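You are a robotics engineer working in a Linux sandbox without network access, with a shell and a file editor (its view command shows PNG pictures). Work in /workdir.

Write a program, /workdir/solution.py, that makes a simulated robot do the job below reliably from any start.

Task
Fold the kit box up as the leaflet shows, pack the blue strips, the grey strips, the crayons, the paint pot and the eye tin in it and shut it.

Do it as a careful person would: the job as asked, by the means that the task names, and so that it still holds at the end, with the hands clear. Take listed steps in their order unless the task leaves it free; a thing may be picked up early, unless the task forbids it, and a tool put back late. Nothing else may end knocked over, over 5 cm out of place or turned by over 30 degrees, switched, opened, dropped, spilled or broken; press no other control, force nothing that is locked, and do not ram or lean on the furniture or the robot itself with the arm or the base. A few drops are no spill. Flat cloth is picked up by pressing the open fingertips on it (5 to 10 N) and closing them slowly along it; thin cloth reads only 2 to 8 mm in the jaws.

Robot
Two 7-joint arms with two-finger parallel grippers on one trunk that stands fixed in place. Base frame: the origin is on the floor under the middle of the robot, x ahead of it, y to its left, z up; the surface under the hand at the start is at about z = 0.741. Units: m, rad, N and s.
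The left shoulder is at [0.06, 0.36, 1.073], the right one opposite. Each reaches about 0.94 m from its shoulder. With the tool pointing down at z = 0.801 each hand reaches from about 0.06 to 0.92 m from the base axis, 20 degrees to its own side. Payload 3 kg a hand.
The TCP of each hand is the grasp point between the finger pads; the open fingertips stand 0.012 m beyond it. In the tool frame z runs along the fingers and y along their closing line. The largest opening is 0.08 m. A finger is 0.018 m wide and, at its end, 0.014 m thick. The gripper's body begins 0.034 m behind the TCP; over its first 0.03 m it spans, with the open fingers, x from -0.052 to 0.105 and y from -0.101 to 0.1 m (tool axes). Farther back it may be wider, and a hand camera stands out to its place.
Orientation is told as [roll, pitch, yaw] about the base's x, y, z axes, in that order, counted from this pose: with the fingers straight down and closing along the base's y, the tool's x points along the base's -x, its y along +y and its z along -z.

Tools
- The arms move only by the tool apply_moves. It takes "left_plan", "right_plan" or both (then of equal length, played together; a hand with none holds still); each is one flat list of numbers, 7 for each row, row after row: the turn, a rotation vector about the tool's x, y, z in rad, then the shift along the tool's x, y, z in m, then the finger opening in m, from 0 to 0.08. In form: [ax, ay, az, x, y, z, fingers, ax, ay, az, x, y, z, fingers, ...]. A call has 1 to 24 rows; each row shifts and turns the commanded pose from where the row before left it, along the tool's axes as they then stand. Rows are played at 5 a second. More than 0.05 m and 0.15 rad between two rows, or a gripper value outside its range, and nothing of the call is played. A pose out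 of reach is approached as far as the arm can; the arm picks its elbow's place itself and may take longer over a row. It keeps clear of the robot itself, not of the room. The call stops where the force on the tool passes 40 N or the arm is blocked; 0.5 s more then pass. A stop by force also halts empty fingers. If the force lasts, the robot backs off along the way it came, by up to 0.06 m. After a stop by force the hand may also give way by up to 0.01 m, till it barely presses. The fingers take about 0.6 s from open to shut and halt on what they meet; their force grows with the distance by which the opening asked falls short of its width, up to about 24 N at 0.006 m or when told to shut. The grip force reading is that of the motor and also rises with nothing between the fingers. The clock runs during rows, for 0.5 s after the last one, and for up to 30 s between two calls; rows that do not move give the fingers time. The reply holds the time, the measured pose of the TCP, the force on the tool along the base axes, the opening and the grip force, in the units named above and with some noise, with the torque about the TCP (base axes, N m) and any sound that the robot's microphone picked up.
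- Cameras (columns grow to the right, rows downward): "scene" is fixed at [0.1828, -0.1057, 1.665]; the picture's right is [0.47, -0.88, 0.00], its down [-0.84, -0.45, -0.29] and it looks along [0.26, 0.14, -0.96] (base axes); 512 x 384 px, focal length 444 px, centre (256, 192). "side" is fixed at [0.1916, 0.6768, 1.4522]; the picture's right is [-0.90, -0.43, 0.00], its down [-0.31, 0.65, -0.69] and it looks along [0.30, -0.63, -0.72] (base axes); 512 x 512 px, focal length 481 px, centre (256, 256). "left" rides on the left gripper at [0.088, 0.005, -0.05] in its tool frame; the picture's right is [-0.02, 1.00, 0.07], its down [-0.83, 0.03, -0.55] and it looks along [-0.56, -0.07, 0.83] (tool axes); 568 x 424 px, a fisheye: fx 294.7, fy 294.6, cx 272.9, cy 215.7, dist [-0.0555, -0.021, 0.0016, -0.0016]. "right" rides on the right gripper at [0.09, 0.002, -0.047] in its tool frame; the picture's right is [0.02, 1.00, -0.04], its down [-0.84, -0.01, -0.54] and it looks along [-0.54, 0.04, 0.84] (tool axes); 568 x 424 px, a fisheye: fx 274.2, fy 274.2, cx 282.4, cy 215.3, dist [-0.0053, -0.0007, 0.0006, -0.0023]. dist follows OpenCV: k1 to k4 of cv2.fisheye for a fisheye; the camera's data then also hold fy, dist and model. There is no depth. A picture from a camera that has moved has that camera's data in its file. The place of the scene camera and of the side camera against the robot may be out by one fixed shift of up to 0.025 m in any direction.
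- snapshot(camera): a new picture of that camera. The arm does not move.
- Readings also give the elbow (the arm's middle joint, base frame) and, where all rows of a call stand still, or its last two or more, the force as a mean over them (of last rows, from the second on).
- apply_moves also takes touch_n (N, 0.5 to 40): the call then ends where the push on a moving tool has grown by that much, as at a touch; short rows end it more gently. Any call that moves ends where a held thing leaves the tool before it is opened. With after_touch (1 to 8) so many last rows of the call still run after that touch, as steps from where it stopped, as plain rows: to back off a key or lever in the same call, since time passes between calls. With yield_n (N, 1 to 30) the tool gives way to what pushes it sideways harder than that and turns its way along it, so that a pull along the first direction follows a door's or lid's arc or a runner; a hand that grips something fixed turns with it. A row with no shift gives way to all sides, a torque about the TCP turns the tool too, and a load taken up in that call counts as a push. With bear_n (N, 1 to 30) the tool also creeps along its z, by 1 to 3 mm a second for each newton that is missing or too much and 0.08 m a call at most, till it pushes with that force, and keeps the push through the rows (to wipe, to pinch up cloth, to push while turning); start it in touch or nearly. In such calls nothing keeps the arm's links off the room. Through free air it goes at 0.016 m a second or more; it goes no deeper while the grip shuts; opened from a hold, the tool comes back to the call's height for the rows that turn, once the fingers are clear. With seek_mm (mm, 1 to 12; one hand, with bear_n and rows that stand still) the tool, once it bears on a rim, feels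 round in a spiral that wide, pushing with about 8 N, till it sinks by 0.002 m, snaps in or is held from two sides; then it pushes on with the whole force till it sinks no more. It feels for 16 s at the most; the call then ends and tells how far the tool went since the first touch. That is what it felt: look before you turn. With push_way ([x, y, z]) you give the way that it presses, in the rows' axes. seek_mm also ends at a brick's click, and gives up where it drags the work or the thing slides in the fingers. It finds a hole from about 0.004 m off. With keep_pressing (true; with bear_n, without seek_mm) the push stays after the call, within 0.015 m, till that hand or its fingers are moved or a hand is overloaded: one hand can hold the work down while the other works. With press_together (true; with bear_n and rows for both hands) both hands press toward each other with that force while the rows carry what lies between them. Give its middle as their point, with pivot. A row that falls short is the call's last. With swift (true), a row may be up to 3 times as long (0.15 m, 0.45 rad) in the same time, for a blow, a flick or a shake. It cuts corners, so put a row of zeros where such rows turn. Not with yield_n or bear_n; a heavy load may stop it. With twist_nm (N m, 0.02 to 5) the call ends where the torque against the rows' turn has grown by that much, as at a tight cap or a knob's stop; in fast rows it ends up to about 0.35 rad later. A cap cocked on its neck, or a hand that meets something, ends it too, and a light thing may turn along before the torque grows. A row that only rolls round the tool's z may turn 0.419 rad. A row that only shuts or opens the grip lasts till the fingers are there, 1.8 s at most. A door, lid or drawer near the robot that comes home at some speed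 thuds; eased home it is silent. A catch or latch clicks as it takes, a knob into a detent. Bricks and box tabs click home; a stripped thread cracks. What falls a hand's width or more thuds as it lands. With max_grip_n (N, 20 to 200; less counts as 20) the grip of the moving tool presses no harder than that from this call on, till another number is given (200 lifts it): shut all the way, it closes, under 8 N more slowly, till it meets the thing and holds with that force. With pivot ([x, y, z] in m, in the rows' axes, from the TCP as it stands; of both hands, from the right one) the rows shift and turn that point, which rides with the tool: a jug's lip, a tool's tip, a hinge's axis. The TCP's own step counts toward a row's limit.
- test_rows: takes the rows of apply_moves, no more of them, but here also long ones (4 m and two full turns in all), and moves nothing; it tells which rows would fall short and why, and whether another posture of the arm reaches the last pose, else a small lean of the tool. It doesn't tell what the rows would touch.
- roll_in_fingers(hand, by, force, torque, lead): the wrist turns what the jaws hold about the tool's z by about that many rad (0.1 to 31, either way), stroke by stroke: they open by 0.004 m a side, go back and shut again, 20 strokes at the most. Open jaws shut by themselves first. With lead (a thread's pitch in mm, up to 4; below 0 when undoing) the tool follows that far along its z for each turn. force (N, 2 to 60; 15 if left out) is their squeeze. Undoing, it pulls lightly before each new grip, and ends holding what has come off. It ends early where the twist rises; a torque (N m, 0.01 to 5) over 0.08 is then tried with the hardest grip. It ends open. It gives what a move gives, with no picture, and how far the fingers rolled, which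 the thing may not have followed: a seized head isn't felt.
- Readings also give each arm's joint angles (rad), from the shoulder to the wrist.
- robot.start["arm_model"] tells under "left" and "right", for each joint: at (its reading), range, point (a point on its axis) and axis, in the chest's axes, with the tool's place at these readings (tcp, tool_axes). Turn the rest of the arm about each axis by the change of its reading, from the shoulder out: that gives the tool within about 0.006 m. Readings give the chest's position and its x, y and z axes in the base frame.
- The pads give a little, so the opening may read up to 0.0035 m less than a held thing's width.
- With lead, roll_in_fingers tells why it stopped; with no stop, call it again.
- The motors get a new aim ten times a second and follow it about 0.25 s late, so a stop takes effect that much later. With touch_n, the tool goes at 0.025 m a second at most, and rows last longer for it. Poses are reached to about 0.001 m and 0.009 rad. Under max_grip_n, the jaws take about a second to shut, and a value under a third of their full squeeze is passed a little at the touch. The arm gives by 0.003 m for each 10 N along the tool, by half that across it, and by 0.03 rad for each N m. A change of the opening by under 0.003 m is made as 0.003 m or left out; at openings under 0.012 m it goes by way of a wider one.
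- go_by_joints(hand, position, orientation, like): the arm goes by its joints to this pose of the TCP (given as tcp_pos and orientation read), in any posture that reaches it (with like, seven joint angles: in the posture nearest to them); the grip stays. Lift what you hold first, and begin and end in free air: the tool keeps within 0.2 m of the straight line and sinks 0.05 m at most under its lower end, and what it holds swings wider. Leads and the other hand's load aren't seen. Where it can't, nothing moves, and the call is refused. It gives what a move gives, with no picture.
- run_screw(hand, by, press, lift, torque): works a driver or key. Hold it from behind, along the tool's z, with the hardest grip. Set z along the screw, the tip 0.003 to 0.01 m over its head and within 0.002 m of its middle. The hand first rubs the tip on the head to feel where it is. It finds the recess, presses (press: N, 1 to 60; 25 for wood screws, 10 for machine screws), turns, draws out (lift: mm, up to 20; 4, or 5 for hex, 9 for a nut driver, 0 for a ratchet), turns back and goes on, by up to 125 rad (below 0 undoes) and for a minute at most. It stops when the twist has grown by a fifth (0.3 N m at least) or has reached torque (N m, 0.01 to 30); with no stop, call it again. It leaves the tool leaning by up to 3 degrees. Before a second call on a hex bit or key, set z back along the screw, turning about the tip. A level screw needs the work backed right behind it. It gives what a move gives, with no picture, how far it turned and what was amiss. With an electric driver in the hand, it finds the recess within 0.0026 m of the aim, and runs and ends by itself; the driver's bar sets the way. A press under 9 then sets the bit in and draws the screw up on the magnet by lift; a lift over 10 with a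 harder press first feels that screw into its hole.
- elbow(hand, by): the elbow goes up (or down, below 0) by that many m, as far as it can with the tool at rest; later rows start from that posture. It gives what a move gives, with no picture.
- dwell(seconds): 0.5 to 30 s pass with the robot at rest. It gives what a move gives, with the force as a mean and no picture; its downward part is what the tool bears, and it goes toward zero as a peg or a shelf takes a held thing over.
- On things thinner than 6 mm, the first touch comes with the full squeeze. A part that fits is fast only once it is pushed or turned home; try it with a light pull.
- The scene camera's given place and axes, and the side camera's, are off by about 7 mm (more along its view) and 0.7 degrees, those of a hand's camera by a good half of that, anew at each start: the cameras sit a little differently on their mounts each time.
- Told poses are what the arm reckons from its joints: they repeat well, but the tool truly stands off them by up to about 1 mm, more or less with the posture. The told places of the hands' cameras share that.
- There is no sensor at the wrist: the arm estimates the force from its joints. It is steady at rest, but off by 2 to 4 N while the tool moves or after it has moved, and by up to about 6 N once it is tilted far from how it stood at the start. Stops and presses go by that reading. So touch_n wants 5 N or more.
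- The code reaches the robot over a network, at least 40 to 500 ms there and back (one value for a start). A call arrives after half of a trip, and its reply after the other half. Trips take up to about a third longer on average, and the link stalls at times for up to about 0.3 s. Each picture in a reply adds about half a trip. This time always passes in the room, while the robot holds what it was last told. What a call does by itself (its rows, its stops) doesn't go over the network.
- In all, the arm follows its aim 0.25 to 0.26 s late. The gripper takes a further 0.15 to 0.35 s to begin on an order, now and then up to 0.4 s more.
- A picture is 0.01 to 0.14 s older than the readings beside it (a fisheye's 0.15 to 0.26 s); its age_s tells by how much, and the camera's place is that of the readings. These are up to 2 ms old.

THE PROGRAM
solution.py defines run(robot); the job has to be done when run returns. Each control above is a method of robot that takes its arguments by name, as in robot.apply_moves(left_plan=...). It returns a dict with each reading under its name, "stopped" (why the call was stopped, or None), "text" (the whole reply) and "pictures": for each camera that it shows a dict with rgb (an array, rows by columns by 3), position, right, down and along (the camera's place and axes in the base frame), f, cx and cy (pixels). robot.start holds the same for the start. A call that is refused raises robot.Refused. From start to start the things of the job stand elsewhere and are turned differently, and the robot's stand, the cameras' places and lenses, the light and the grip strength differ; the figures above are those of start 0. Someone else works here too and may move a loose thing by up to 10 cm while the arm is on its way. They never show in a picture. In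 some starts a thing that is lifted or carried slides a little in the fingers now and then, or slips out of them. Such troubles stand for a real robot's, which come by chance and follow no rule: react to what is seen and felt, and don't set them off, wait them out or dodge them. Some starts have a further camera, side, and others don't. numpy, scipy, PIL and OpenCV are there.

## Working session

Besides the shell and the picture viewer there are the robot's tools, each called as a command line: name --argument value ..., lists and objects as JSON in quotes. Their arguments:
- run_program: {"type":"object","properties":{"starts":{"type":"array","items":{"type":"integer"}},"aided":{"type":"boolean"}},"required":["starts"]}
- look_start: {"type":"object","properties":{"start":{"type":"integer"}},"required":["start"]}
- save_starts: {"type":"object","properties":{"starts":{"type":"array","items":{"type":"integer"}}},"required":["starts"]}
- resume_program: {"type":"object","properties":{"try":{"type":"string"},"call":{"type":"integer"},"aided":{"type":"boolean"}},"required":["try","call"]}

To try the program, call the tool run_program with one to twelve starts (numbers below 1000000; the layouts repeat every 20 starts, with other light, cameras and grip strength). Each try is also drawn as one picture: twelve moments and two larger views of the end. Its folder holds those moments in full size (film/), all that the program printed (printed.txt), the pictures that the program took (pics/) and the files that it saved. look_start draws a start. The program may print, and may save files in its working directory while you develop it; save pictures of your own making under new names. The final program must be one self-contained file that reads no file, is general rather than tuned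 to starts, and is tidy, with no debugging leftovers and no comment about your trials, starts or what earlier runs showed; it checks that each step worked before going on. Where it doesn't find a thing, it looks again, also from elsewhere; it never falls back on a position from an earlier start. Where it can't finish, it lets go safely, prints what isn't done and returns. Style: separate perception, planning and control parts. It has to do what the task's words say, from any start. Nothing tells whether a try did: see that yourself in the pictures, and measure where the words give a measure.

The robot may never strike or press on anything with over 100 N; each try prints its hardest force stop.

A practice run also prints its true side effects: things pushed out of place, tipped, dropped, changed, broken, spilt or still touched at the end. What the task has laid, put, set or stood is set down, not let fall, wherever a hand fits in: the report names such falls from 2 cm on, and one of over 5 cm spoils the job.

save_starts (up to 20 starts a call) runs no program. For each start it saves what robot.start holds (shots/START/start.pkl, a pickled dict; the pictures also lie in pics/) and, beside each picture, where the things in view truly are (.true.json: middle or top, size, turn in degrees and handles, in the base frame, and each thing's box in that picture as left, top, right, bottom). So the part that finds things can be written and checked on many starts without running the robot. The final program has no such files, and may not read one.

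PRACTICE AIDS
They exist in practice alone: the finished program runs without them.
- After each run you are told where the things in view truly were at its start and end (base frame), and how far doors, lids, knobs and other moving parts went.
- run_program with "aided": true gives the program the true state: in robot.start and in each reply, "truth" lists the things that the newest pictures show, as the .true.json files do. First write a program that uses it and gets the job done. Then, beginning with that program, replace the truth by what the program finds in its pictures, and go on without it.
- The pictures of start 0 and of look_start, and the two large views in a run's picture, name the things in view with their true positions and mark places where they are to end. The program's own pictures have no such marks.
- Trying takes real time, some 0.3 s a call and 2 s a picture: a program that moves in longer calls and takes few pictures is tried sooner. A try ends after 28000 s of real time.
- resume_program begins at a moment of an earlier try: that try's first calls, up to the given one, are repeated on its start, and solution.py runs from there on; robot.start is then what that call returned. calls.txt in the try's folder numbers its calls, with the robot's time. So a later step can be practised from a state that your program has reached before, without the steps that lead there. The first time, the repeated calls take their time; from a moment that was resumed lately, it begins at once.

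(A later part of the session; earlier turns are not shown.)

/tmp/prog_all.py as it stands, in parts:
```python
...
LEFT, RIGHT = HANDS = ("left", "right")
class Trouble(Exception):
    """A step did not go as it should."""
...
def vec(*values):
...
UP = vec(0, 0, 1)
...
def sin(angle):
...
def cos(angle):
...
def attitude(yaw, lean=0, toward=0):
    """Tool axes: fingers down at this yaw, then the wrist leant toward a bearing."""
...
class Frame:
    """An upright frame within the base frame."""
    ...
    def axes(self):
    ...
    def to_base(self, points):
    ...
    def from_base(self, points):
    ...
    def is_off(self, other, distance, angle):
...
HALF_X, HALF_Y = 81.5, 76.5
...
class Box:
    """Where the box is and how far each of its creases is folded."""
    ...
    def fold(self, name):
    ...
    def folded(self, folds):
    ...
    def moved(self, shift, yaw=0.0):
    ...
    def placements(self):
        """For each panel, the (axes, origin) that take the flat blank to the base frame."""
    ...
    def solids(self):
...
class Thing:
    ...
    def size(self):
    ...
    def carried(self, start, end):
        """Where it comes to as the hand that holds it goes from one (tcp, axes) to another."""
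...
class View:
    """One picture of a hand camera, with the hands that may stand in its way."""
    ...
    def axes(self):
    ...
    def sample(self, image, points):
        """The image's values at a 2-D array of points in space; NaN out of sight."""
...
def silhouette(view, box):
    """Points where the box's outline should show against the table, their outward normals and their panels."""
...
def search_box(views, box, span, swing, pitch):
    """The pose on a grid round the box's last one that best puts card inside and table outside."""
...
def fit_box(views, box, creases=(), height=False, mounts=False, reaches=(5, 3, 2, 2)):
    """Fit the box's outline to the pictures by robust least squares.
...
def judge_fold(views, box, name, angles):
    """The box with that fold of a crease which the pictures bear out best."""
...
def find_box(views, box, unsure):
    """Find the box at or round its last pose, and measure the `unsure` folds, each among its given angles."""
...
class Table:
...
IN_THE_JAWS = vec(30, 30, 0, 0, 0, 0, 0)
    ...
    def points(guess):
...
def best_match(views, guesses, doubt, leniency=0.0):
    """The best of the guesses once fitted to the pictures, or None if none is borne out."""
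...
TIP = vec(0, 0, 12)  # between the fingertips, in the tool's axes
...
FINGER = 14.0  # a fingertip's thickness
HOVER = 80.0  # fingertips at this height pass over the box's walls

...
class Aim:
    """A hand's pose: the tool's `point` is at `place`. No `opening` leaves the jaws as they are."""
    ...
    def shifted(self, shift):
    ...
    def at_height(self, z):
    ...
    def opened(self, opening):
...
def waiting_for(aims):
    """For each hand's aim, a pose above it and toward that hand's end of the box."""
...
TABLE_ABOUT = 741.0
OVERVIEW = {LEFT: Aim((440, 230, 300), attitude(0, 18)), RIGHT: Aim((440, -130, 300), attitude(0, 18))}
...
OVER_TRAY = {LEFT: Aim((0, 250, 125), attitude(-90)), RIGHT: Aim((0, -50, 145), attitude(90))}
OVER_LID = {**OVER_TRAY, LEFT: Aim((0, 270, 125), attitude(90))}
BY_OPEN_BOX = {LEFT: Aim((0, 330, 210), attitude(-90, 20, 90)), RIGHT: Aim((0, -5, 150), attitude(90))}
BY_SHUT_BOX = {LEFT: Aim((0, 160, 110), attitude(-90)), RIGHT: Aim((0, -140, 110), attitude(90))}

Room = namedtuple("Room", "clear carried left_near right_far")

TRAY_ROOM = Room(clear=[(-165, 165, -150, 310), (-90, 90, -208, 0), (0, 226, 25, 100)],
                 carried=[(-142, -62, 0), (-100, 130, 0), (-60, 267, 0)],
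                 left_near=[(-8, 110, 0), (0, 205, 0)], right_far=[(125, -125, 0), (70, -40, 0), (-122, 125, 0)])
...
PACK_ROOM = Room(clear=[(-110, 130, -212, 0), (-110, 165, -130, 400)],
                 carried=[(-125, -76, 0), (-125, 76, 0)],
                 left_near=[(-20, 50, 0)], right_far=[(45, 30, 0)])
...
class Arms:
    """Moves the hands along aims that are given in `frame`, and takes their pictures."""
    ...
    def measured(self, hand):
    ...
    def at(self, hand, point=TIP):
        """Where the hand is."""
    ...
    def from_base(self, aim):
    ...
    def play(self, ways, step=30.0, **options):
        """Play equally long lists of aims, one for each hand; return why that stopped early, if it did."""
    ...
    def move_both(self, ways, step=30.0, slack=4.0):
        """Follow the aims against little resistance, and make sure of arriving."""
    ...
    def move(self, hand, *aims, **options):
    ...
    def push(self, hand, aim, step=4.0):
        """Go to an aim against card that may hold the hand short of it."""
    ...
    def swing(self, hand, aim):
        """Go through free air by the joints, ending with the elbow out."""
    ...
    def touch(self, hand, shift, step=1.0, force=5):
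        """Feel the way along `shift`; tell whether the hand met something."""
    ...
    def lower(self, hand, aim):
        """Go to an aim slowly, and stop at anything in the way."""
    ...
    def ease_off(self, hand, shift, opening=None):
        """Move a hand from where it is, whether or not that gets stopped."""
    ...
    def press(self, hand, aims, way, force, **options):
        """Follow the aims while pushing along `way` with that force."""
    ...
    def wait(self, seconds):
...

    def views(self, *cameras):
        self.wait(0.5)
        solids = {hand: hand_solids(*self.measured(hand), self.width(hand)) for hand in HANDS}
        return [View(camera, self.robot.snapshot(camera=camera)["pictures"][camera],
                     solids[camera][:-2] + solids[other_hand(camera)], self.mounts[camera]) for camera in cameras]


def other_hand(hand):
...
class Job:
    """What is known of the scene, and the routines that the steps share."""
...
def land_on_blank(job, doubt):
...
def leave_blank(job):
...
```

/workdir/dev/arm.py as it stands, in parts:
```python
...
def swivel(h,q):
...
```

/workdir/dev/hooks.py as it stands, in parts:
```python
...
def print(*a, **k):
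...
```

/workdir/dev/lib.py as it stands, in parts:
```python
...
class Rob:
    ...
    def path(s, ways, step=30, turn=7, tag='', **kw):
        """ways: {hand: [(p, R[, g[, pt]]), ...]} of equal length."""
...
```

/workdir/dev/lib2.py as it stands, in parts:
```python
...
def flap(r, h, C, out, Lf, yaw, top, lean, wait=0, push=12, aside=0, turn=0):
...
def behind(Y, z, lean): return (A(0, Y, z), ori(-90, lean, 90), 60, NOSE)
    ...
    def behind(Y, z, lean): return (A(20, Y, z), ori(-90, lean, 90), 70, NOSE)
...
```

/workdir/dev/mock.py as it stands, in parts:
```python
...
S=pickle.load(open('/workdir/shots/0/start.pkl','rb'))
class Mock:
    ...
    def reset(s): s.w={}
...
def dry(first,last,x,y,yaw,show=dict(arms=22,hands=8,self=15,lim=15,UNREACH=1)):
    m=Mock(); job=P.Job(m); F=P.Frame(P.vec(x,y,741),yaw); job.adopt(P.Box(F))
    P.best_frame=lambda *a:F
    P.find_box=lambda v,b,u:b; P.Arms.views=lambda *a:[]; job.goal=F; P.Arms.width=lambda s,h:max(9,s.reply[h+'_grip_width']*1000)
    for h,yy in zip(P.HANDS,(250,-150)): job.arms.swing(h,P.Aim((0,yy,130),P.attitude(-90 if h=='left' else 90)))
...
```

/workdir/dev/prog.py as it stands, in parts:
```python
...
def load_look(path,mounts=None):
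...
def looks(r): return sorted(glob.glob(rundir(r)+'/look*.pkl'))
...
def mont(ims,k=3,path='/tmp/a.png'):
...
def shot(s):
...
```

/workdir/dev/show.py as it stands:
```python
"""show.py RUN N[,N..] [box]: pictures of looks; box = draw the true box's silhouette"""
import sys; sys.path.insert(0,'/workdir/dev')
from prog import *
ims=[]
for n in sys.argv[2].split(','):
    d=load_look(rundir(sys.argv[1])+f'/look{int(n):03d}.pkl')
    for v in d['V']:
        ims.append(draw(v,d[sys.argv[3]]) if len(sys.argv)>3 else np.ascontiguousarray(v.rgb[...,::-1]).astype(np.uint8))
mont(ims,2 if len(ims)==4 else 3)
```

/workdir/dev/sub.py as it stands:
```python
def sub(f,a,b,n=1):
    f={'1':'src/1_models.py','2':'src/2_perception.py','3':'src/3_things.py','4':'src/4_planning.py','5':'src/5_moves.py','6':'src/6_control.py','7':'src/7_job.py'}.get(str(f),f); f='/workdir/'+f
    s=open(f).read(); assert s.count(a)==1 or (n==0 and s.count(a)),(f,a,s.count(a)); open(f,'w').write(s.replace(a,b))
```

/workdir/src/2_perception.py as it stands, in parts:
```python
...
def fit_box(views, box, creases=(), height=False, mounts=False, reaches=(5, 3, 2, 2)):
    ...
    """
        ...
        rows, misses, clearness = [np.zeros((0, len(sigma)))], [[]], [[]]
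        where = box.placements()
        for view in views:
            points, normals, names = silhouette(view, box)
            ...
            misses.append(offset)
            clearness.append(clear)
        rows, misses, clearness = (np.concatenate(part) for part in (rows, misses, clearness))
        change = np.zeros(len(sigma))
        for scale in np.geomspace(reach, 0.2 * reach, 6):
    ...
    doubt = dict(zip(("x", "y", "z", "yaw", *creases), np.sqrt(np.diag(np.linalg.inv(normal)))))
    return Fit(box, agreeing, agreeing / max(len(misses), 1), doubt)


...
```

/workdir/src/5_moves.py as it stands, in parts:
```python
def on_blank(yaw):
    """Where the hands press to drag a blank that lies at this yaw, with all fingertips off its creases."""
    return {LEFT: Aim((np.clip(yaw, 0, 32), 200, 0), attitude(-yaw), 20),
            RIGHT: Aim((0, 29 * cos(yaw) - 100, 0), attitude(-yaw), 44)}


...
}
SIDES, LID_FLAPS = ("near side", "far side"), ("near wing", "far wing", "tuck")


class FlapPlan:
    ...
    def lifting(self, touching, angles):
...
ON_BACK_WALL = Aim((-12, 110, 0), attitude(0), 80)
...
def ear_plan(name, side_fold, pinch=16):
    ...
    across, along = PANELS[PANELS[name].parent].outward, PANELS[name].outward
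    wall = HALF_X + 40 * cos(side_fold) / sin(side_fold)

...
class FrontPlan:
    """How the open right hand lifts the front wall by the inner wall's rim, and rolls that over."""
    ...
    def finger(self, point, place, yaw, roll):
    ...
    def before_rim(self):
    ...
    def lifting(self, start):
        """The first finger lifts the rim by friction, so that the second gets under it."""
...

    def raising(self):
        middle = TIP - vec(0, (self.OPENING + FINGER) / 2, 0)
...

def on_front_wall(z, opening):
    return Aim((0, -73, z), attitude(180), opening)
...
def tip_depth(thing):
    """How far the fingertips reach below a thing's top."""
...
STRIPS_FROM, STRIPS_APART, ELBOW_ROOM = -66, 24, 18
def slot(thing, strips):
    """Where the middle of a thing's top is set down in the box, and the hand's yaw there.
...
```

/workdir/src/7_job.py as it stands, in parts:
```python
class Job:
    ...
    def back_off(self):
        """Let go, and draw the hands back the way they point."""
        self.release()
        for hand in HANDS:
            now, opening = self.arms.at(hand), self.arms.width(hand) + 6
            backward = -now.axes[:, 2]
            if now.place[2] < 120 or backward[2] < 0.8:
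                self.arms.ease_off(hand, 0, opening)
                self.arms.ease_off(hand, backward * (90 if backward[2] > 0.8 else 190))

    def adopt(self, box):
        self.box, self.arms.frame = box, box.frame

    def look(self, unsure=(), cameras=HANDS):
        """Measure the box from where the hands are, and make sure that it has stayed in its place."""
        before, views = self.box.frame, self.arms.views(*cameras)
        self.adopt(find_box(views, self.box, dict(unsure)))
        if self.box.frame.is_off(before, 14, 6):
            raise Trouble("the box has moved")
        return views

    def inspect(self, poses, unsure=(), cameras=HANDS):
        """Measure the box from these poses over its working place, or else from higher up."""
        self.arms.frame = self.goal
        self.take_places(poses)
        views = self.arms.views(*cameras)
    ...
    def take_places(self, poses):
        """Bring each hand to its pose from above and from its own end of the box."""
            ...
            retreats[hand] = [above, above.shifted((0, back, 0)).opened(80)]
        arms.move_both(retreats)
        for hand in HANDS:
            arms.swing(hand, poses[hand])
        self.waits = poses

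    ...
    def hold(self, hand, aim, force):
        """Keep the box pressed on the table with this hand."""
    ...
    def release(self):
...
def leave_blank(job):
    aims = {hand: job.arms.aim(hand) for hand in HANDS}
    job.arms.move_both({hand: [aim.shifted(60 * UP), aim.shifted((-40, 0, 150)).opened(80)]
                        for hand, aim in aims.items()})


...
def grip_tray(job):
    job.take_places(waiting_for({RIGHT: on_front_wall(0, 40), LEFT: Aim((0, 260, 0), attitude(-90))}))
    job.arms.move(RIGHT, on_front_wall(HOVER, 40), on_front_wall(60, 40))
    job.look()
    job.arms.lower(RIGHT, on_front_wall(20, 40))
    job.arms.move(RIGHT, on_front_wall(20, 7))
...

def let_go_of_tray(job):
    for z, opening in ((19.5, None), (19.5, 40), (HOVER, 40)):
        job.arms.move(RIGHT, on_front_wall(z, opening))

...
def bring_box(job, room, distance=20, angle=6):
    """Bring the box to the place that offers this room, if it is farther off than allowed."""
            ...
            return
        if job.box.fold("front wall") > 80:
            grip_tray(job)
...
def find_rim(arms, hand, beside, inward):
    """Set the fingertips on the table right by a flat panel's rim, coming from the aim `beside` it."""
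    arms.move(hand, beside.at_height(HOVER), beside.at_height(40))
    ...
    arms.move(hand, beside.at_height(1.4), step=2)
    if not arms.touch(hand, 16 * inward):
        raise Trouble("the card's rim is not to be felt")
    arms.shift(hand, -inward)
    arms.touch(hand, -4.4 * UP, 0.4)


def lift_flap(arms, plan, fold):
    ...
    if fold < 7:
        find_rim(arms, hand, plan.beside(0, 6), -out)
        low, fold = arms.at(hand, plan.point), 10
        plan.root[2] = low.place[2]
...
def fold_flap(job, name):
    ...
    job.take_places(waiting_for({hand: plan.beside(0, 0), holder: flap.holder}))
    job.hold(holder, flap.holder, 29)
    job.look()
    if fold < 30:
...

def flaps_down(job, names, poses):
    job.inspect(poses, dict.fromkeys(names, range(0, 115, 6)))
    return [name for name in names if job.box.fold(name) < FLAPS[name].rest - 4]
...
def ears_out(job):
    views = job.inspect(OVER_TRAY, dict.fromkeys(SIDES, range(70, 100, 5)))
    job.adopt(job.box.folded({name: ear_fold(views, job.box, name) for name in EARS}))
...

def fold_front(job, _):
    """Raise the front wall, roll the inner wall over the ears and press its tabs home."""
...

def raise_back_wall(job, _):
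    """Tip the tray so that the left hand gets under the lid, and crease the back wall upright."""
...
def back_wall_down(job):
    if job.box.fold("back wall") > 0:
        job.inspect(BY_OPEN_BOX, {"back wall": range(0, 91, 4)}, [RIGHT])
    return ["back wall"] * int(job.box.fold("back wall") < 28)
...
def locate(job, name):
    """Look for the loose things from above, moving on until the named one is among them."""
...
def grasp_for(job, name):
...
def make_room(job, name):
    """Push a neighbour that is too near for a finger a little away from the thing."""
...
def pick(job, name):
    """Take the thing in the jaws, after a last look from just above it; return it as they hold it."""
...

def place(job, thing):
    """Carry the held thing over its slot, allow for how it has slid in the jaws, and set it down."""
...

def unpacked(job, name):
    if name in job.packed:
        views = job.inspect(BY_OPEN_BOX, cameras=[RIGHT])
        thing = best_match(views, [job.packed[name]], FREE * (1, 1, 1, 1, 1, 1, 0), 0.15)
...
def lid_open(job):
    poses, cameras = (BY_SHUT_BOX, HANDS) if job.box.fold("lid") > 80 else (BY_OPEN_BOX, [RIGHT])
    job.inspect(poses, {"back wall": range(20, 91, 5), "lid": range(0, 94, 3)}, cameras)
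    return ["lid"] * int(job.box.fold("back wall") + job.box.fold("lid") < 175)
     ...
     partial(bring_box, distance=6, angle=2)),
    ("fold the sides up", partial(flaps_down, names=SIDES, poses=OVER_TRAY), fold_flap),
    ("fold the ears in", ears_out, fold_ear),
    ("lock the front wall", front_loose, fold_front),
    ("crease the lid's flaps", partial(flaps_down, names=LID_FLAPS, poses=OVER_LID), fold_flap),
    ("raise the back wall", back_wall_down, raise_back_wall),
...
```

```bash
cd /workdir && cat > /tmp/t.py <<'E'
import sys; sys.path.insert(0,'/workdir/dev')
from prog import *
for r in ('065_start13','059_start3'):
  for f in looks(r):
    d=load_look(f)
    if not d['who'].startswith('look') or d['n']>240: continue
    b,t=d['box'],d['true']
    fit=fit_box(d['V'],b,reaches=(8,5,3,2))
    e=lambda b:np.r_[b.frame.from_base(t.frame.origin)[:2],t.frame.yaw-b.frame.yaw].round(1)
    print(d['n'],d['who'],'prior',e(b),'new',e(fit.box),fit.agreeing,round(fit.share,2),[round(fit.doubt[k],2) for k in ('x','y','yaw')])
E
python3 /tmp/t.py; python3 dev/show.py 065_start13 210,243 box
```

```text
63 look<fold_flap prior [-0.   0.1 -0. ] new [-0.7 -0.7 -0.1] 276 0.92 [np.float64(0.13), np.float64(0.18), np.float64(0.06)]
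91 look<fold_flap prior [ 2.3 -0.6  0.9] new [-1.4  0.1 -0.2] 203 0.65 [np.float64(0.15), np.float64(0.23), np.float64(0.05)]
130 look<fold_ear prior [-0.2  1.1  0.5] new [1.6 0.4 0.9] 184 0.52 [np.float64(0.2), np.float64(0.25), np.float64(0.06)]
147 look<fold_ear prior [1.6 0.4 0.9] new [-0.2  0.4  0.4] 190 0.59 [np.float64(0.25), np.float64(0.35), np.float64(0.08)]
164 look<fold_ear prior [0.8 0.4 0.3] new [ 1.3 -2.3 -0.2] 124 0.48 [np.float64(0.17), np.float64(0.34), np.float64(0.09)]
181 look<fold_ear prior [ 1.3 -2.3 -0.2] new [ 1.3 -1.8 -0.2] 139 0.59 [np.float64(0.15), np.float64(0.34), np.float64(0.09)]
210 look<fold_front prior [0.1 0.4 0.5] new [0.4 2.1 0.8] 140 0.49 [np.float64(0.18), np.float64(0.28), np.float64(0.08)]
223 look<fold_front prior [0.4 2.1 0.8] new [1.1 5.5 0.6] 121 0.45 [np.float64(0.33), np.float64(0.21), np.float64(0.14)]
75 look<fold_flap prior [-0.2  0.1 -0.3] new [-0.3  0.3 -0.3] 257 0.91 [np.float64(0.14), np.float64(0.16), np.float64(0.05)]
103 look<fold_flap prior [1.7 0.3 0.7] new [-0.7  0.3  0.3] 226 0.83 [np.float64(0.14), np.float64(0.3), np.float64(0.05)]
142 look<fold_ear prior [-0.2  0.7  0.7] new [-0.4  0.1  0.6] 278 0.79 [np.float64(0.12), np.float64(0.17), np.float64(0.04)]
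159 look<fold_ear prior [-0.4 -0.1  0.6] new [0.6 0.2 0.8] 252 0.78 [np.float64(0.15), np.float64(0.34), np.float64(0.06)]
176 look<fold_ear prior [0.6 1.2 0.8] new [-0.7 -0.2  0.4] 227 0.85 [np.float64(0.16), np.float64(0.21), np.float64(0.08)]
193 look<fold_ear prior [-0.7 -1.2 -0.6] new [-1.2 -0.6 -0.7] 216 0.89 [np.float64(0.15), np.float64(0.23), np.float64(0.07)]
216 look<fold_ear prior [-0.   0.2  0.7] new [-0.  -0.1  0.6] 266 0.9 [np.float64(0.12), np.float64(0.15), np.float64(0.05)]
233 look<fold_ear prior [-0.   0.9  0.6] new [0.9 0.6 0.8] 228 0.75 [np.float64(0.15), np.float64(0.37), np.float64(0.06)]
```

View /tmp/a.png

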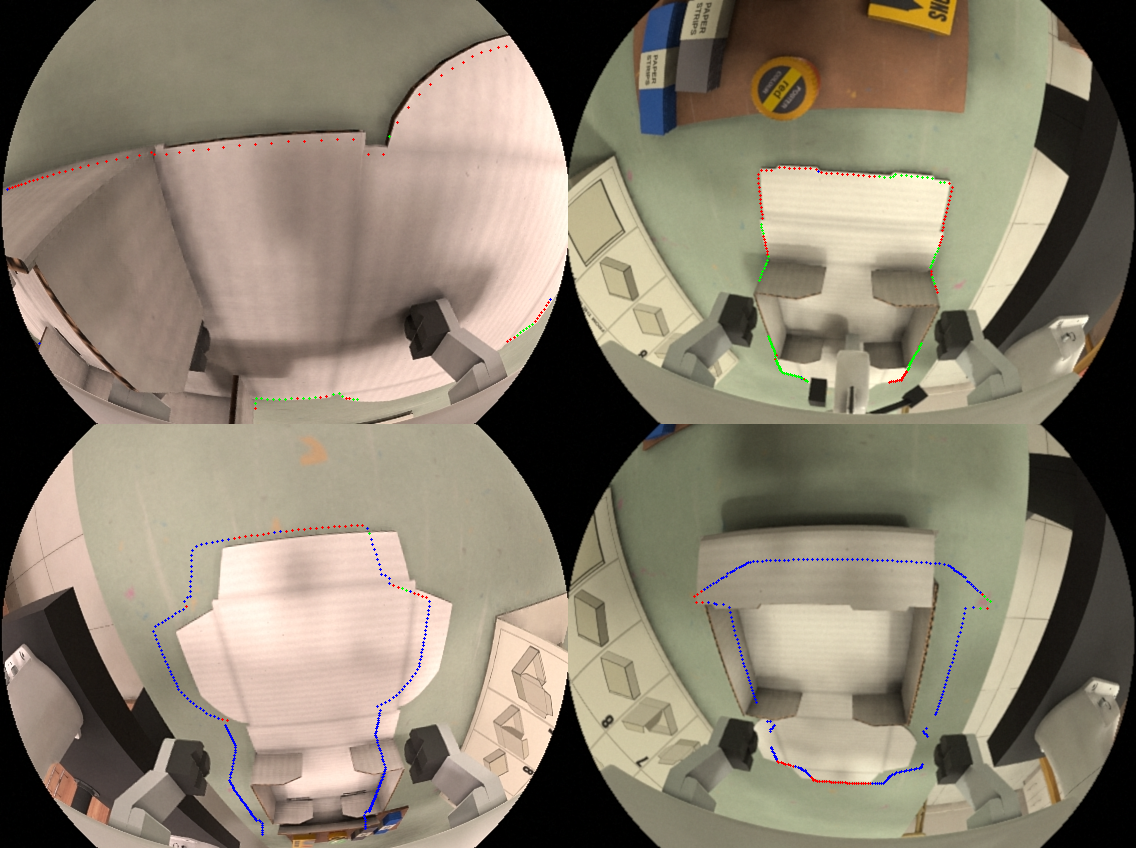

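```bash
cd /workdir && cat > /tmp/e.py <<'E'
import sys; sys.path.insert(0,'/workdir/dev')
from sub import sub
sub(5,'''    return {LEFT: Aim((np.clip(yaw, 0, 32), 200, 0), attitude(-yaw), 20),
            RIGHT: Aim((0, 29 * cos(yaw) - 100, 0), attitude(-yaw), 44)}''',
'''    askew = np.clip(yaw / 37, 0, 1)
    return {LEFT: Aim((52 * askew, 200 - 22 * askew ** 2, 0), attitude(-yaw), 20),
            RIGHT: Aim((-30 * askew, 29 * cos(yaw) - 100, 0), attitude(-yaw), 44)}''')
sub(4,'''
Room = namedtuple''','''

def viewpoints(box):
    """The poses and the cameras from which to measure the box as it is folded now."""
    if box.fold("lid") > 80:
        return BY_SHUT_BOX, HANDS
    if box.fold("back wall") > 0:
        return BY_OPEN_BOX, [RIGHT]
    return OVER_LID if box.fold("inner wall") > 80 else OVER_TRAY, HANDS


Room = namedtuple''')
sub(7,'''        """Let go, and draw the hands back the way they point."""
        self.release()
        for hand in HANDS:
            now, opening = self.arms.at(hand), self.arms.width(hand) + 6
            backward = -now.axes[:, 2]
            if now.place[2] < 120 or backward[2] < 0.8:
                self.arms.ease_off(hand, 0, opening)
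                self.arms.ease_off(hand, backward * (90 if backward[2] > 0.8 else 190))
''','''        """Let go, and draw the hands back the way they point; one that holds the box down goes last."""
        for hand in sorted(HANDS, key=lambda hand: hand == self.holder):
            now, opening = self.arms.at(hand), max(self.arms.width(hand) + 6, 30)
            backward = -now.axes[:, 2]
            if now.place[2] < 120 or backward[2] < 0.8:
                if hand != self.holder and self.arms.width(hand) > 2:
                    self.arms.ease_off(hand, 0, opening)
                self.arms.ease_off(hand, backward * (90 if backward[2] > 0.8 else 190))
        self.holder = None
''')
sub(7,'''    def look(self, unsure=(), cameras=HANDS):
        """Measure the box from where the hands are, and make sure that it has stayed in its place."""
        before, views = self.box.frame, self.arms.views(*cameras)
        self.adopt(find_box(views, self.box, dict(unsure)))
        if self.box.frame.is_off(before, 14, 6):
            raise Trouble("the box has moved")
        return views

    def inspect(self, poses, unsure=(), cameras=HANDS):
        """Measure the box from these poses over its working place, or else from higher up."""
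        self.arms.frame = self.goal
''','''    def look(self, hand):
        """Make sure, with the camera of the hand that is about to work, that the box has stayed in its place."""
        views, before = self.arms.views(hand), self.box.frame
        seen = find_box(views, self.box, {}).frame if views else before
        trust = 1 if seen.is_off(before, 3.5, 1.5) else 0.5
        self.adopt(self.box.moved(trust * (seen.origin - before.origin), trust * (seen.yaw - before.yaw)))
        if seen.is_off(before, 14, 6):
            raise Trouble("the box has moved")
        return views

    def inspect(self, unsure=()):
        """Measure the box and its `unsure` folds from over its working place, or else from higher up."""
        self.arms.frame, (poses, cameras) = self.goal, viewpoints(self.box)
''')
sub(7,'''        arms.move_both(retreats)
        for hand in HANDS:
            arms.swing(hand, poses[hand])
''','''        arms.play(retreats)
        for hand in HANDS:
            arms.swing(hand, poses[hand])
''')
sub(7,'''    for hand in HANDS:
        arms.mounts[hand][:] = 0
        arms.swing(hand, OVERVIEW[hand])
    arms.move_both({hand: [aim.opened(80)] for hand, aim in OVERVIEW.items()})
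    views = arms.views(*HANDS)
    box = search_box(views, Box(Frame(vec(510, 190, TABLE_ABOUT))), 200, 60, 10)
    fit = fit_box(views, box, height=True, mounts=True, reaches=(12, 8, 5, 3, 2))
''','''    for mount in arms.mounts.values():
        mount[:] = 0
    job.take_places(OVERVIEW)
    rounds = [arms.views(*HANDS)]
    box = search_box(rounds[0], Box(Frame(vec(510, 190, TABLE_ABOUT))), 200, 60, 10)
    fit = fit_box(rounds[0], box, height=True, mounts=True, reaches=(12, 8, 5, 3, 2))
''')
sub(7,'''        for hand in HANDS:
            arms.swing(hand, poses[hand])
        views += arms.views(*HANDS)
    job.adopt(fit_box(views, job.box, mounts=True, reaches=(12, 8, 5, 3, 2, 2)).box)
    for pair in (views[:2], views[-2:]):
''','''        job.take_places(poses)
        rounds.append(arms.views(*HANDS))
    views = sum(rounds, [])
    job.adopt(fit_box(views, job.box, mounts=True, reaches=(12, 8, 5, 3, 2, 2)).box)
    for pair in (rounds[0], rounds[-1]):
''')
sub(7,'''    aims = {hand: job.arms.aim(hand) for hand in HANDS}
    job.arms.move_both({hand: [aim.shifted(60 * UP), aim.shifted((-40, 0, 150)).opened(80)]
                        for hand, aim in aims.items()})
''','''    """Lift the hands to where they see the blank, but no nearer to the trunk than the arms can fold."""
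    arms, ways = job.arms, {}
    for hand in HANDS:
        aim = arms.aim(hand)
        shift = vec(max(-40, 400 - arms.frame.to_base(aim.place)[0]), 0, 150) @ arms.frame.axes
        ways[hand] = [aim.shifted(50 * UP), aim.shifted(shift).opened(80)]
    arms.move_both(ways)
''')
sub(7,'''on_front_wall(60, 40))
    job.look()''','''on_front_wall(60, 40))
    job.look(RIGHT)''')
sub(7,'''            let_go_of_tray(job)
        else:''','''            let_go_of_tray(job)
            job.inspect()
        else:''')
sub(7,'''    job.hold(holder, flap.holder, 29)
    job.look()''','''    job.hold(holder, flap.holder, 29)
    job.look(hand)''')
sub(7,'''def flaps_down(job, names, poses):
    job.inspect(poses, dict''','''def flaps_down(job, names):
    job.inspect(dict''')
sub(7,''', 20)
    job.look()''',''', 20)
    job.look(ear.hand)''')
sub(7,'job.inspect(OVER_TRAY, dict.fromkeys(SIDES','job.inspect(dict.fromkeys(SIDES')
sub(7,', poses=OVER_TRAY','');sub(7,', poses=OVER_LID','')
sub(7,'job.inspect(BY_OPEN_BOX, {"back wall": range(0, 91, 4)}, [RIGHT])','job.inspect({"back wall": range(0, 91, 4)})')
sub(7,'job.inspect(BY_OPEN_BOX, cameras=[RIGHT])','job.inspect()')
sub(7,'''    poses, cameras = (BY_SHUT_BOX, HANDS) if job.box.fold("lid") > 80 else (BY_OPEN_BOX, [RIGHT])
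    job.inspect(poses, {"back wall": range(20, 91, 5), "lid": range(0, 94, 3)}, cameras)''','''    job.inspect({"back wall": range(20, 91, 5), "lid": range(0, 94, 3)})''')
s=open('/workdir/src/7_job.py').read()
a=s.index('def fold_front(job'); b=s.index('def raise_back_wall')
s=s[:a]+'''def raise_front(job, plan):
    """Bring the front wall nearly upright and hold it there; return the aims that roll it over from there."""
    arms, inward = job.arms, vec(0, 1, 0)
    if job.box.fold("wall top") > 0:
        aims = plan.raising_again()
        arms.move(RIGHT, aims[0].at_height(HOVER + 20))
        arms.lower(RIGHT, aims[0])
        arms.move(RIGHT, *aims, step=5)
        return plan.rolling()[2:]
    if find_rim(arms, RIGHT, plan.before_rim(), inward):
        arms.press(RIGHT, plan.lifting(arms.at(RIGHT, plan.FIRST).place), inward, 12)
    aims = plan.raising()
    for part in (aims[:2], aims[2:4], aims[4:]):
        arms.move(RIGHT, *part, step=5)
    if judge_fold(arms.views(RIGHT), job.box, "front wall", (0, 10, 84)).fold("front wall") < 45:
        raise Trouble("the front wall has slipped off the finger")
    job.adopt(job.box.folded(dict.fromkeys(FRONT, 50)))
    return plan.rolling()


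def fold_front(job, _):
    """Raise the front wall, roll the inner wall over the ears and press its tabs home."""
    arms, plan = job.arms, FrontPlan()
    bring_box(job, TRAY_ROOM)
    job.take_places(waiting_for({RIGHT: Aim((0, -60, 0), attitude(90)), LEFT: ON_BACK_WALL}))
    job.hold(LEFT, ON_BACK_WALL, 29)
    job.look(RIGHT)
    for aim in raise_front(job, plan):
        arms.push(RIGHT, aim)
    arms.ease_off(LEFT, 4 * UP)
    for aim in plan.pinching():
        arms.push(RIGHT, aim)
    for _ in range(6):
        now = arms.at(RIGHT)
        arms.press(RIGHT, [now.opened(6)] * 10 + [now.opened(12)] * 14, -UP, 30)
        if "click" in arms.reply["text"]:
            break
    arms.move(RIGHT, plan.astride(40, -73, 20, 40), plan.astride(40, -73, HOVER, 60), step=8)
    job.adopt(job.box.folded(dict.fromkeys(FRONT + SIDES, 89)))


def front_loose(job):
    """Unless its tabs hold it, the front wall springs far out."""
    job.inspect({"front wall": range(10, 91, 10)} if job.box.fold("wall top") > 0 else {})
    if min(job.box.fold(name) for name in FRONT) > 80:
        return []
    job.adopt(job.box.folded({name: min(job.box.fold(name), 50) for name in FRONT}))
    return ["front wall"]


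'''+s[b:]
a=s.index('def place(job'); b=s.index('def unpacked')
s=s[:a]+'''def carry(job, thing):
    """Carry the held thing over its slot; return the aim for setting it down, allowing for a slide in the jaws."""
    arms, grip, width = job.arms, job.arms.measured(RIGHT), job.arms.width(RIGHT)
    before = best_match(arms.views(RIGHT), [thing], IN_THE_JAWS, 0.15)
    top, yaw = slot(thing, job.packed.get("blue strips", thing))
    aim, height = Aim(top, attitude(yaw), None, (thing.top - grip[0]) @ grip[1]), OVER_WALLS + thing.size[2]
    for goal, step in ((arms.aim(RIGHT, aim.point), 10), (aim, 18)):
        arms.move(RIGHT, goal.at_height(height), step=step)
        if arms.width(RIGHT) < width - 5:
            raise Trouble(f"the {thing.name} has slipped out of the jaws")
    views, hover = job.look(RIGHT), arms.measured(RIGHT)
    after = before and best_match(views, [before.carried(grip, hover)], IN_THE_JAWS, 0.15)
    slide = after.carried(hover, grip).top - before.top if after else vec(0, 0, 0)
    return replace(aim, point=aim.point + slide @ grip[1])


def set_down(arms, thing, aim):
    """Lower the held thing to the aim for its top until it rests, and let go of it."""
    height = OVER_WALLS + thing.size[2]
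    arms.move(RIGHT, aim.at_height(height))
    if not arms.touch(RIGHT, (aim.place[2] + 7 - height) * UP, 4, 8):
        arms.touch(RIGHT, -17 * UP, 0.75, 6)
    arms.ease_off(RIGHT, 0, arms.width(RIGHT) + 7)


def push_aside(arms, thing, aim):
    """Push the first bundle of strips from where it was set down to its place."""
    beside = Aim(aim.place + (thing.size[1] / 2 + FINGER + 8, 0, -tip_depth(thing)), aim.axes, 0)
    arms.move(RIGHT, beside.at_height(OVER_WALLS))
    arms.lower(RIGHT, beside)
    arms.touch(RIGHT, (-8 - ELBOW_ROOM, 0, 0), 2, 10)
    arms.move(RIGHT, beside, beside.at_height(OVER_WALLS), step=15)


def pack(job, name):
    """Find the thing, free it if it is hemmed in, and put it in the box; or else back where it was."""
    arms = job.arms
    job.packed.pop(name, None)
    bring_box(job, PACK_ROOM)
    locate(job, name)
    for _ in range(2):
        if grasp_for(job, name).leeway < 4:
            make_room(job, name)
            locate(job, name)
    thing, grip = pick(job, name), arms.measured(RIGHT)
    try:
        aim = carry(job, thing)
    except Trouble:
        if arms.width(RIGHT) > 10:
            set_down(arms, thing, arms.from_base(Aim(thing.top, grip[1], None, (thing.top - grip[0]) @ grip[1])))
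        raise
    set_down(arms, thing, aim)
    job.things[name] = job.packed[name] = thing.carried(grip, arms.measured(RIGHT))
    arms.move(RIGHT, arms.aim(RIGHT).at_height(OVER_WALLS), step=10)
    if name == "blue strips":
        push_aside(arms, thing, aim)


'''+s[b:]
open('/workdir/src/7_job.py','w').write(s)
sub(7,'''coming from the aim `beside` it."""''','''coming from `beside` it; tell whether it was felt."""''')
sub(7,'''    if not arms.touch(hand, 16 * inward):
        raise Trouble("the card's rim is not to be felt")
    arms.shift(hand, -inward)
    arms.touch(hand, -4.4 * UP, 0.4)
''','''    felt = arms.touch(hand, 16 * inward)
    if felt:
        arms.shift(hand, -inward)
        arms.touch(hand, -4.4 * UP, 0.4)
    return felt
''')
sub(7,'''        find_rim(arms, hand, plan.beside(0, 6), -out)
''','''        if not find_rim(arms, hand, plan.beside(0, 6), -out):
            raise Trouble("the card's rim is not to be felt")
''')
sub(7,'if job.box.fold("front wall") > 80:','if job.box.fold("inner wall") > 80:')
sub(5,'''SIDES, LID_FLAPS = ("near side", "far side"), ("near wing", "far wing", "tuck")''','''SIDES, LID_FLAPS = ("near side", "far side"), ("near wing", "far wing", "tuck")
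FRONT = "front wall", "wall top", "inner wall"''')
sub(4,'''HOVER = 80.0  # fingertips at this height pass over the box's walls''','''OVER_WALLS = 62.0  # this height just clears the box's walls
HOVER = 80.0  # fingertips at this height pass well over them''')
s=open('/workdir/src/5_moves.py').read()
a=s.index('    def raising(self)'); b=s.index('def on_front_wall')
s=s[:a]+'''    def behind(self, out, z, yaw):
        """The second finger `out` mm before the front wall's crease."""
        middle = TIP - vec(0, (self.OPENING + FINGER) / 2, 0)
        return self.finger(middle, (42, -HALF_Y - out - 9 * abs(sin(yaw)) - 7 * abs(cos(yaw)), z), yaw, 0)

    def raising(self):
        return [self.behind(*at) for at in ((86, 27, 100), (78, 41, 110), (66, 55, 125), (48, 68, 150),
                                            (35, 74, 165), (22, 77, 180), (-5, 77, 180), (-26, 73, 180))]

    def raising_again(self):
        """A lower way, for a wall that has sprung out with its creases already bent."""
        return [self.behind(out, z, 180) for out, z in ((62, 28), (36, 32), (14, 43), (3, 54), (-33, 59))]

    @staticmethod
    def astride(x, y, z, opening):
        return Aim((x, y, z), attitude(180, 15), opening)

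    def rolling(self):
        """The inner finger draws outward as it bends the inner wall down, to keep the front wall off the ears."""
        return [self.astride(*at) for at in (
            (52, -75, 70, 56), (51, -63, 66, 40), (49, -65.5, 58, 40), (46, -66, 47, 40), (43, -65.5, 37, 33),
            (40, -68, 30, 26), (40, -70.5, 24, 20))]

    def pinching(self):
        return [self.astride(40, *at) for at in ((-70.5, 16, 20), (-73, 15, 14), (-73, 13, 9))]


'''+s[b:]
open('/workdir/src/5_moves.py','w').write(s)
sub(5,'''    wall = HALF_X + 40 * cos(side_fold) / sin(side_fold)''','''    wall = HALF_X + 40 * cos(np.clip(side_fold, 70, 100))''')
sub(6,'''    def views(self, *cameras):
        self.wait(0.5)''','''    def views(self, *cameras):
        """New pictures of these cameras, less any that is washed out."""
        self.wait(0.5)''')
sub(6,'''        return [View(camera, self.robot.snapshot(camera=camera)["pictures"][camera],
                     solids[camera][:-2] + solids[other_hand(camera)], self.mounts[camera]) for camera in cameras]
''','''        views = [View(camera, self.robot.snapshot(camera=camera)["pictures"][camera],
                      solids[camera][:-2] + solids[other_hand(camera)], self.mounts[camera]) for camera in cameras]
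        return [view for view in views if not view.washed_out]
''')
E
python3 /tmp/e.py; cat > /tmp/t.py <<'E'
import sys; sys.path.insert(0,'/workdir/dev')
from prog import *
rows=[]
for s in range(100):
    V,b,T=shot(s)
    for v in V:
        P,N,_=silhouette(v,b); o=v.sample(v.burnt,(P+6*N)[None]) if len(P) else [0]
        rows.append((round(float(v.burnt.mean()),2),s,v.camera,round(float(np.nanmean(o)),2),len(P)))
print(sorted(rows)[::-1][:8])
for f in looks('061_start29'):
    d=load_look(f); print(d['n'],[round(float(v.burnt.mean()),2) for v in d['V']])
mont([shot(s)[0][0].rgb[::2,::2,::-1].astype(np.uint8) for _,s,*_ in sorted(rows)[::-1][:4]],4)
E
python3 /tmp/t.py
```

```text
[(0.75, 29, 'left', 0.99, 369), (0.41, 47, 'left', 0.64, 373), (0.31, 23, 'left', 0.01, 260), (0.2, 95, 'left', 0.0, 326), (0.2, 26, 'left', 0.0, 277), (0.17, 13, 'left', 0.0, 284), (0.16, 34, 'left', 0.0, 369), (0.11, 86, 'left', 0.06, 338)]
```

View /tmp/a.png

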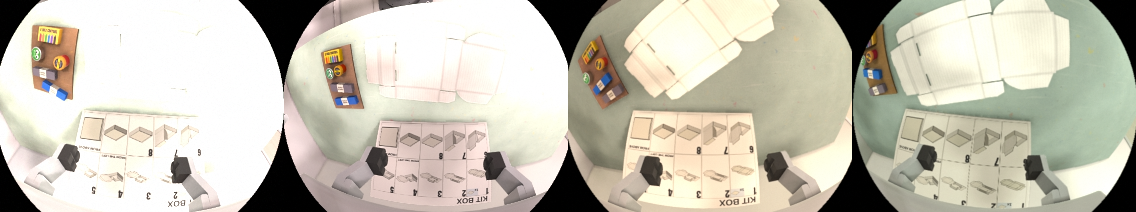

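```bash
cd /workdir && cat > /tmp/e.py <<'E'
import sys; sys.path.insert(0,'/workdir/dev')
from sub import sub
sub(6,'''        """New pictures of these cameras, less any that is washed out."""
''','')
sub(6,'''        views = [View(camera, self.robot.snapshot(camera=camera)["pictures"][camera],
                      solids[camera][:-2] + solids[other_hand(camera)], self.mounts[camera]) for camera in cameras]
        return [view for view in views if not view.washed_out]
''','''        return [View(camera, self.robot.snapshot(camera=camera)["pictures"][camera],
                     solids[camera][:-2] + solids[other_hand(camera)], self.mounts[camera]) for camera in cameras]
''')
sub(7,"find_box(views, self.box, {}).frame if views else before","find_box(views, self.box, {}).frame if views[0].burnt.mean() < 0.35 else before")
sub(2,'''        where = box.placements()
        for view in views:''','''        where, visible = box.placements(), 1
        for view in views:''')
sub(2,'''            clearness.append(clear)
''','''            clearness.append(clear)
            visible += np.sum(view.sample(view.burnt, points[None] + 4 * normals) < 0.5)
''')
sub(2,"agreeing / max(len(misses), 1)","agreeing / visible")
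sub('dev/mock.py',"P.Arms.views=lambda *a:[];","P.Arms.views=lambda *a:[]; P.Job.look=lambda *a:[]; P.judge_fold=lambda v,b,n,a:b.folded({n:84}); P.ear_fold=lambda v,b,n:b.fold(n);")
E
python3 /tmp/e.py; cat > /tmp/t.py <<'E'
import sys; sys.path.insert(0,'/workdir/dev')
from mock import *
for x,y,yaw in [(448,242,37),(440,270,40),(577,116,-19),(500,200,25),(450,268,-19)]:
    m=Mock(); job=P.Job(m); job.arms.frame=P.Frame(741*P.UP); job.take_places(P.OVERVIEW)
    job.adopt(P.Box(P.Frame(P.vec(x,y,741),yaw))); P.land_on_blank(job,5); P.leave_blank(job); print(x,y,yaw,{k:(round(v),w) for k,(v,w) in m.w.items()}); m.reset()
    job.arms.frame=P.Frame(job.box.frame.origin)
    for p in P.ROUND_THE_BLANK: job.take_places(p)
    print('   ',{k:(round(v),w) for k,(v,w) in m.w.items()}); m.reset()
    job.adopt(job.box); P.land_on_blank(job,5); P.leave_blank(job); print('   ',{k:(round(v),w) for k,(v,w) in m.w.items()})
E
cd dev; python3 /tmp/t.py; python3 mock.py 2 6 442,210,0 470,180,-6
```

```text
448 242 37 {'arms': (155, 'leave_blank:1277'), 'self': (31, 'land_on_blank:1265'), 'lim': (-59, 'land:1217')}
    {'arms': (176, 'take_places:1208'), 'self': (57, 'take_places:1206'), 'lim': (-39, 'take_places:1206')}
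    {'arms': (154, 'leave_blank:1277'), 'self': (34, 'land_on_blank:1265'), 'lim': (14, 'leave_blank:1277')}
440 270 40 {'arms': (150, 'leave_blank:1277'), 'self': (21, 'land_on_blank:1265'), 'lim': (-66, 'land:1217')}
    {'arms': (168, 'take_places:1208'), 'self': (60, 'take_places:1206'), 'lim': (-47, 'take_places:1206')}
    {'arms': (139, 'leave_blank:1277'), 'self': (25, 'land_on_blank:1265'), 'lim': (12, 'leave_blank:1277')}
577 116 -19 {'arms': (151, 'leave_blank:1277'), 'self': (185, 'land_on_blank:1265'), 'lim': (-33, 'land:1217')}
    {'arms': (156, 'take_places:1208'), 'self': (161, 'take_places:1208'), 'lim': (-9, 'take_places:1206')}
    {'arms': (141, 'leave_blank:1277'), 'self': (172, 'land_on_blank:1265'), 'lim': (79, 'land_on_blank:1265')}
500 200 25 {'arms': (169, 'land_on_blank:1265'), 'self': (65, 'leave_blank:1277'), 'lim': (-50, 'land:1217')}
    {'arms': (184, 'take_places:1208'), 'self': (65, 'take_places:1206'), 'lim': (-28, 'take_places:1206')}
    {'arms': (169, 'land_on_blank:1265'), 'self': (78, 'leave_blank:1277'), 'lim': (22, 'leave_blank:1277')}
450 268 -19 {'arms': (129, 'leave_blank:1277'), 'self': (122, 'leave_blank:1277'), 'lim': (-69, 'land:1217')}
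    {'arms': (150, 'take_places:1206'), 'self': (81, 'take_places:1208'), 'lim': (-51, 'take_places:1206')}
    {'arms': (105, 'leave_blank:1277'), 'self': (110, 'land_on_blank:1265'), 'lim': (43, 'leave_blank:1277')}
frame 442 210 0
    fold the sides up hands 7 fold_flap:1393
    lock the front wall lim 10 take_places:1208 | hands 6 raise_front:1441
    crease the lid's flaps arms 10 lift_flap:1372 | lim 10 take_places:1206
    raise the back wall lim 14 take_places:1206
frame 470 180 -6
    fold the sides up arms 17 fold_flap:1396 | hands 7 fold_flap:1393
    lock the front wall lim 13 take_places:1208 | hands 6 raise_front:1441
    crease the lid's flaps arms 10 lift_flap:1372 | lim 13 take_places:1206
```

```bash
cd /workdir/dev && cat > /tmp/t.py <<'E'
import sys; sys.path.insert(0,'/workdir/dev')
from mock import *
print(S['arm_model']['left']['range'],S['arm_model']['right']['range'])
for x,y,yaw in [(448,242,37),(577,116,-19)]:
    m=Mock(); job=P.Job(m); job.arms.frame=P.Frame(741*P.UP); job.take_places(P.OVERVIEW); print(m.q,[A.swivel(h,m.q[h]) for h in m.q])
    job.adopt(P.Box(P.Frame(P.vec(x,y,741),yaw))); P.land_on_blank(job,5); print(m.q,[A.swivel(h,m.q[h]) for h in m.q])
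E
python3 /tmp/t.py; head -9 ../runs/065_start3/joints.txt | cut -c1-150;  head -9 ../runs/065_start13/joints.txt | cut -c1-150
```

```text
[[-2.86234, 2.86234], [-1.72788, 1.72788], [-2.86234, 2.86234], [0.10472, 3.03687], [-2.86234, 2.86234], [-0.57596, 3.12414], [-3.64774, 2.07694]] [[-2.86234, 2.86234], [-1.72788, 1.72788], [-2.86234, 2.86234], [0.10472, 3.03687], [-2.86234, 2.86234], [-0.57596, 3.12414], [-3.64774, 2.07694]]
{'left': array([ 1.63, -0.7 , -1.18,  2.31, -0.46,  1.46,  0.77]), 'right': array([ 1.89, -0.49, -1.28,  2.21, -0.28,  1.35,  0.8 ])} [np.float64(41.99334092060582), np.float64(29.99161474205329)]
{'left': array([ 1.49, -0.82, -2.07,  2.72, -1.63,  0.7 ,  0.9 ]), 'right': array([ 3.45, -1.  , -2.47,  1.65, -0.82,  0.8 ,  1.37])} [np.float64(43.08075628325014), np.float64(32.24080484199648)]
{'left': array([ 1.63, -0.7 , -1.18,  2.31, -0.46,  1.46,  0.77]), 'right': array([ 1.89, -0.49, -1.28,  2.21, -0.28,  1.35,  0.8 ])} [np.float64(41.99334092060582), np.float64(29.99161474205329)]
{'left': array([ 2.37, -0.97, -2.27,  1.96, -1.1 ,  0.78,  0.76]), 'right': array([ 3.19, -0.95, -2.45,  1.76, -0.85,  0.76,  1.19])} [np.float64(40.02083970831738), np.float64(31.80387071467296)]
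['1', [1.576, -0.632, -1.148, 2.313, -0.398, 1.426, 0.71], [0.316, 0.005, 0.073, 2.218, 0.0, 0.915, 0.391], None]
['2', [1.576, -0.632, -1.148, 2.313, -0.398, 1.426, 0.709], [1.829, -0.428, -1.243, 2.215, -0.222, 1.335, 0.745], None]
['3', [1.58, -0.625, -1.15, 2.309, -0.396, 1.431, 0.71], [1.834, -0.424, -1.248, 2.211, -0.216, 1.339, 0.742], None]
['4', [1.58, -0.625, -1.15, 2.309, -0.396, 1.431, 0.71], [1.834, -0.424, -1.248, 2.211, -0.215, 1.339, 0.742], None]
['7', [0.03, 0.007, -0.239, 3.009, -0.005, 0.122, -0.202], [1.391, 0.913, -0.613, 1.559, 0.642, 0.885, 0.543], None]
['8', [-0.141, 0.187, 0.01, 2.969, 0.26, -0.017, -0.389], [1.391, 0.913, -0.613, 1.559, 0.642, 0.885, 0.543], None]
['9', [-0.19, 0.244, 0.056, 2.953, 0.257, -0.061, -0.391], [1.391, 0.913, -0.613, 1.559, 0.642, 0.885, 0.545], "stopped in row 18 (left hand): the for
['10', [-0.188, 0.244, 0.056, 2.953, 0.257, -0.061, -0.391], [1.365, 0.97, -0.576, 1.536, 0.66, 0.843, 0.536], None]
['11', [-0.188, 0.244, 0.056, 2.953, 0.257, -0.061, -0.391], [1.353, 0.991, -0.56, 1.524, 0.663, 0.827, 0.536], "stopped in row 22 (right hand): the f
['1', [1.58, -0.632, -1.152, 2.313, -0.4, 1.428, 0.712], [0.117, -0.023, 0.099, 2.197, 0.002, 0.965, 0.215], None]
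['2', [1.576, -0.632, -1.148, 2.313, -0.4, 1.426, 0.714], [1.84, -0.428, -1.251, 2.211, -0.22, 1.339, 0.745], None]
['3', [1.576, -0.632, -1.147, 2.311, -0.4, 1.428, 0.714], [1.838, -0.428, -1.25, 2.211, -0.22, 1.339, 0.745], None]
['4', [1.576, -0.632, -1.147, 2.311, -0.4, 1.428, 0.714], [1.838, -0.428, -1.25, 2.211, -0.22, 1.339, 0.745], None]
['7', [1.674, -0.581, -1.969, 2.637, -1.166, 0.588, 0.728], [1.318, 0.906, -0.63, 1.592, 0.658, 0.869, 0.431], None]
['8', [1.805, -0.66, -2.138, 2.592, -1.323, 0.56, 0.833], [1.318, 0.904, -0.63, 1.592, 0.658, 0.869, 0.431], None]
['9', [1.848, -0.7, -2.194, 2.567, -1.386, 0.56, 0.873], [1.318, 0.904, -0.63, 1.592, 0.658, 0.869, 0.431], "stopped in row 22 (left hand): the force 
['10', [1.848, -0.7, -2.194, 2.567, -1.386, 0.56, 0.873], [1.288, 0.965, -0.59, 1.566, 0.677, 0.827, 0.424], None]
['11', [1.848, -0.7, -2.194, 2.567, -1.386, 0.56, 0.873], [1.274, 0.995, -0.572, 1.548, 0.684, 0.81, 0.424], "stopped in row 24 (right hand): the forc
```

```bash
cd /workdir/dev && python3 - <<'E'
from sub import sub
sub(4,'''    low, high = np.transpose(model["range"])
''','''    low, high = np.transpose(model["range"])
    low[1] = 0  # the shoulder is not to flip over
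''')
E
cat > /tmp/t.py <<'E'
import sys; sys.path.insert(0,'/workdir/dev')
from mock import *
for x,y,yaw in [(448,242,37),(440,270,40),(577,116,-19),(450,268,-19)]:
    m=Mock(); job=P.Job(m); job.arms.frame=P.Frame(741*P.UP); job.take_places(P.OVERVIEW)
    job.adopt(P.Box(P.Frame(P.vec(x,y,741),yaw))); P.land_on_blank(job,5); P.leave_blank(job); print(x,y,yaw,{k:(round(v),w) for k,(v,w) in m.w.items()}); m.reset()
    job.arms.frame=P.Frame(job.box.frame.origin)
    for p in P.ROUND_THE_BLANK: job.take_places(p)
    print('   ',{k:(round(v),w) for k,(v,w) in m.w.items()}); m.reset()
E
python3 /tmp/t.py; python3 mock.py 2 12 442,210,0; cd ..; ./mk
```

```text
448 242 37 {'arms': (155, 'leave_blank:1278'), 'self': (31, 'land_on_blank:1266'), 'lim': (21, 'land_on_blank:1266')}
    {'arms': (188, 'take_places:1207'), 'self': (57, 'take_places:1207'), 'lim': (10, 'take_places:1209')}
440 270 40 {'arms': (150, 'leave_blank:1278'), 'self': (21, 'land_on_blank:1266'), 'lim': (18, 'land_on_blank:1266')}
    {'arms': (186, 'take_places:1207'), 'self': (60, 'take_places:1207'), 'lim': (10, 'take_places:1209')}
577 116 -19 {'arms': (151, 'leave_blank:1278'), 'self': (185, 'land_on_blank:1266'), 'lim': (55, 'take_places:1207')}
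    {'arms': (172, 'take_places:1207'), 'self': (161, 'take_places:1209'), 'lim': (10, 'take_places:1209')}
450 268 -19 {'arms': (129, 'leave_blank:1278'), 'self': (122, 'leave_blank:1278'), 'lim': (47, 'leave_blank:1278')}
    {'arms': (150, 'take_places:1207'), 'self': (81, 'take_places:1209'), 'lim': (10, 'take_places:1209')}
frame 442 210 0
    fold the sides up hands 7 fold_flap:1394
    lock the front wall lim 10 take_places:1209 | hands 6 raise_front:1442
    crease the lid's flaps arms 10 lift_flap:1373 | lim 10 take_places:1207
    raise the back wall lim 14 take_places:1207
```

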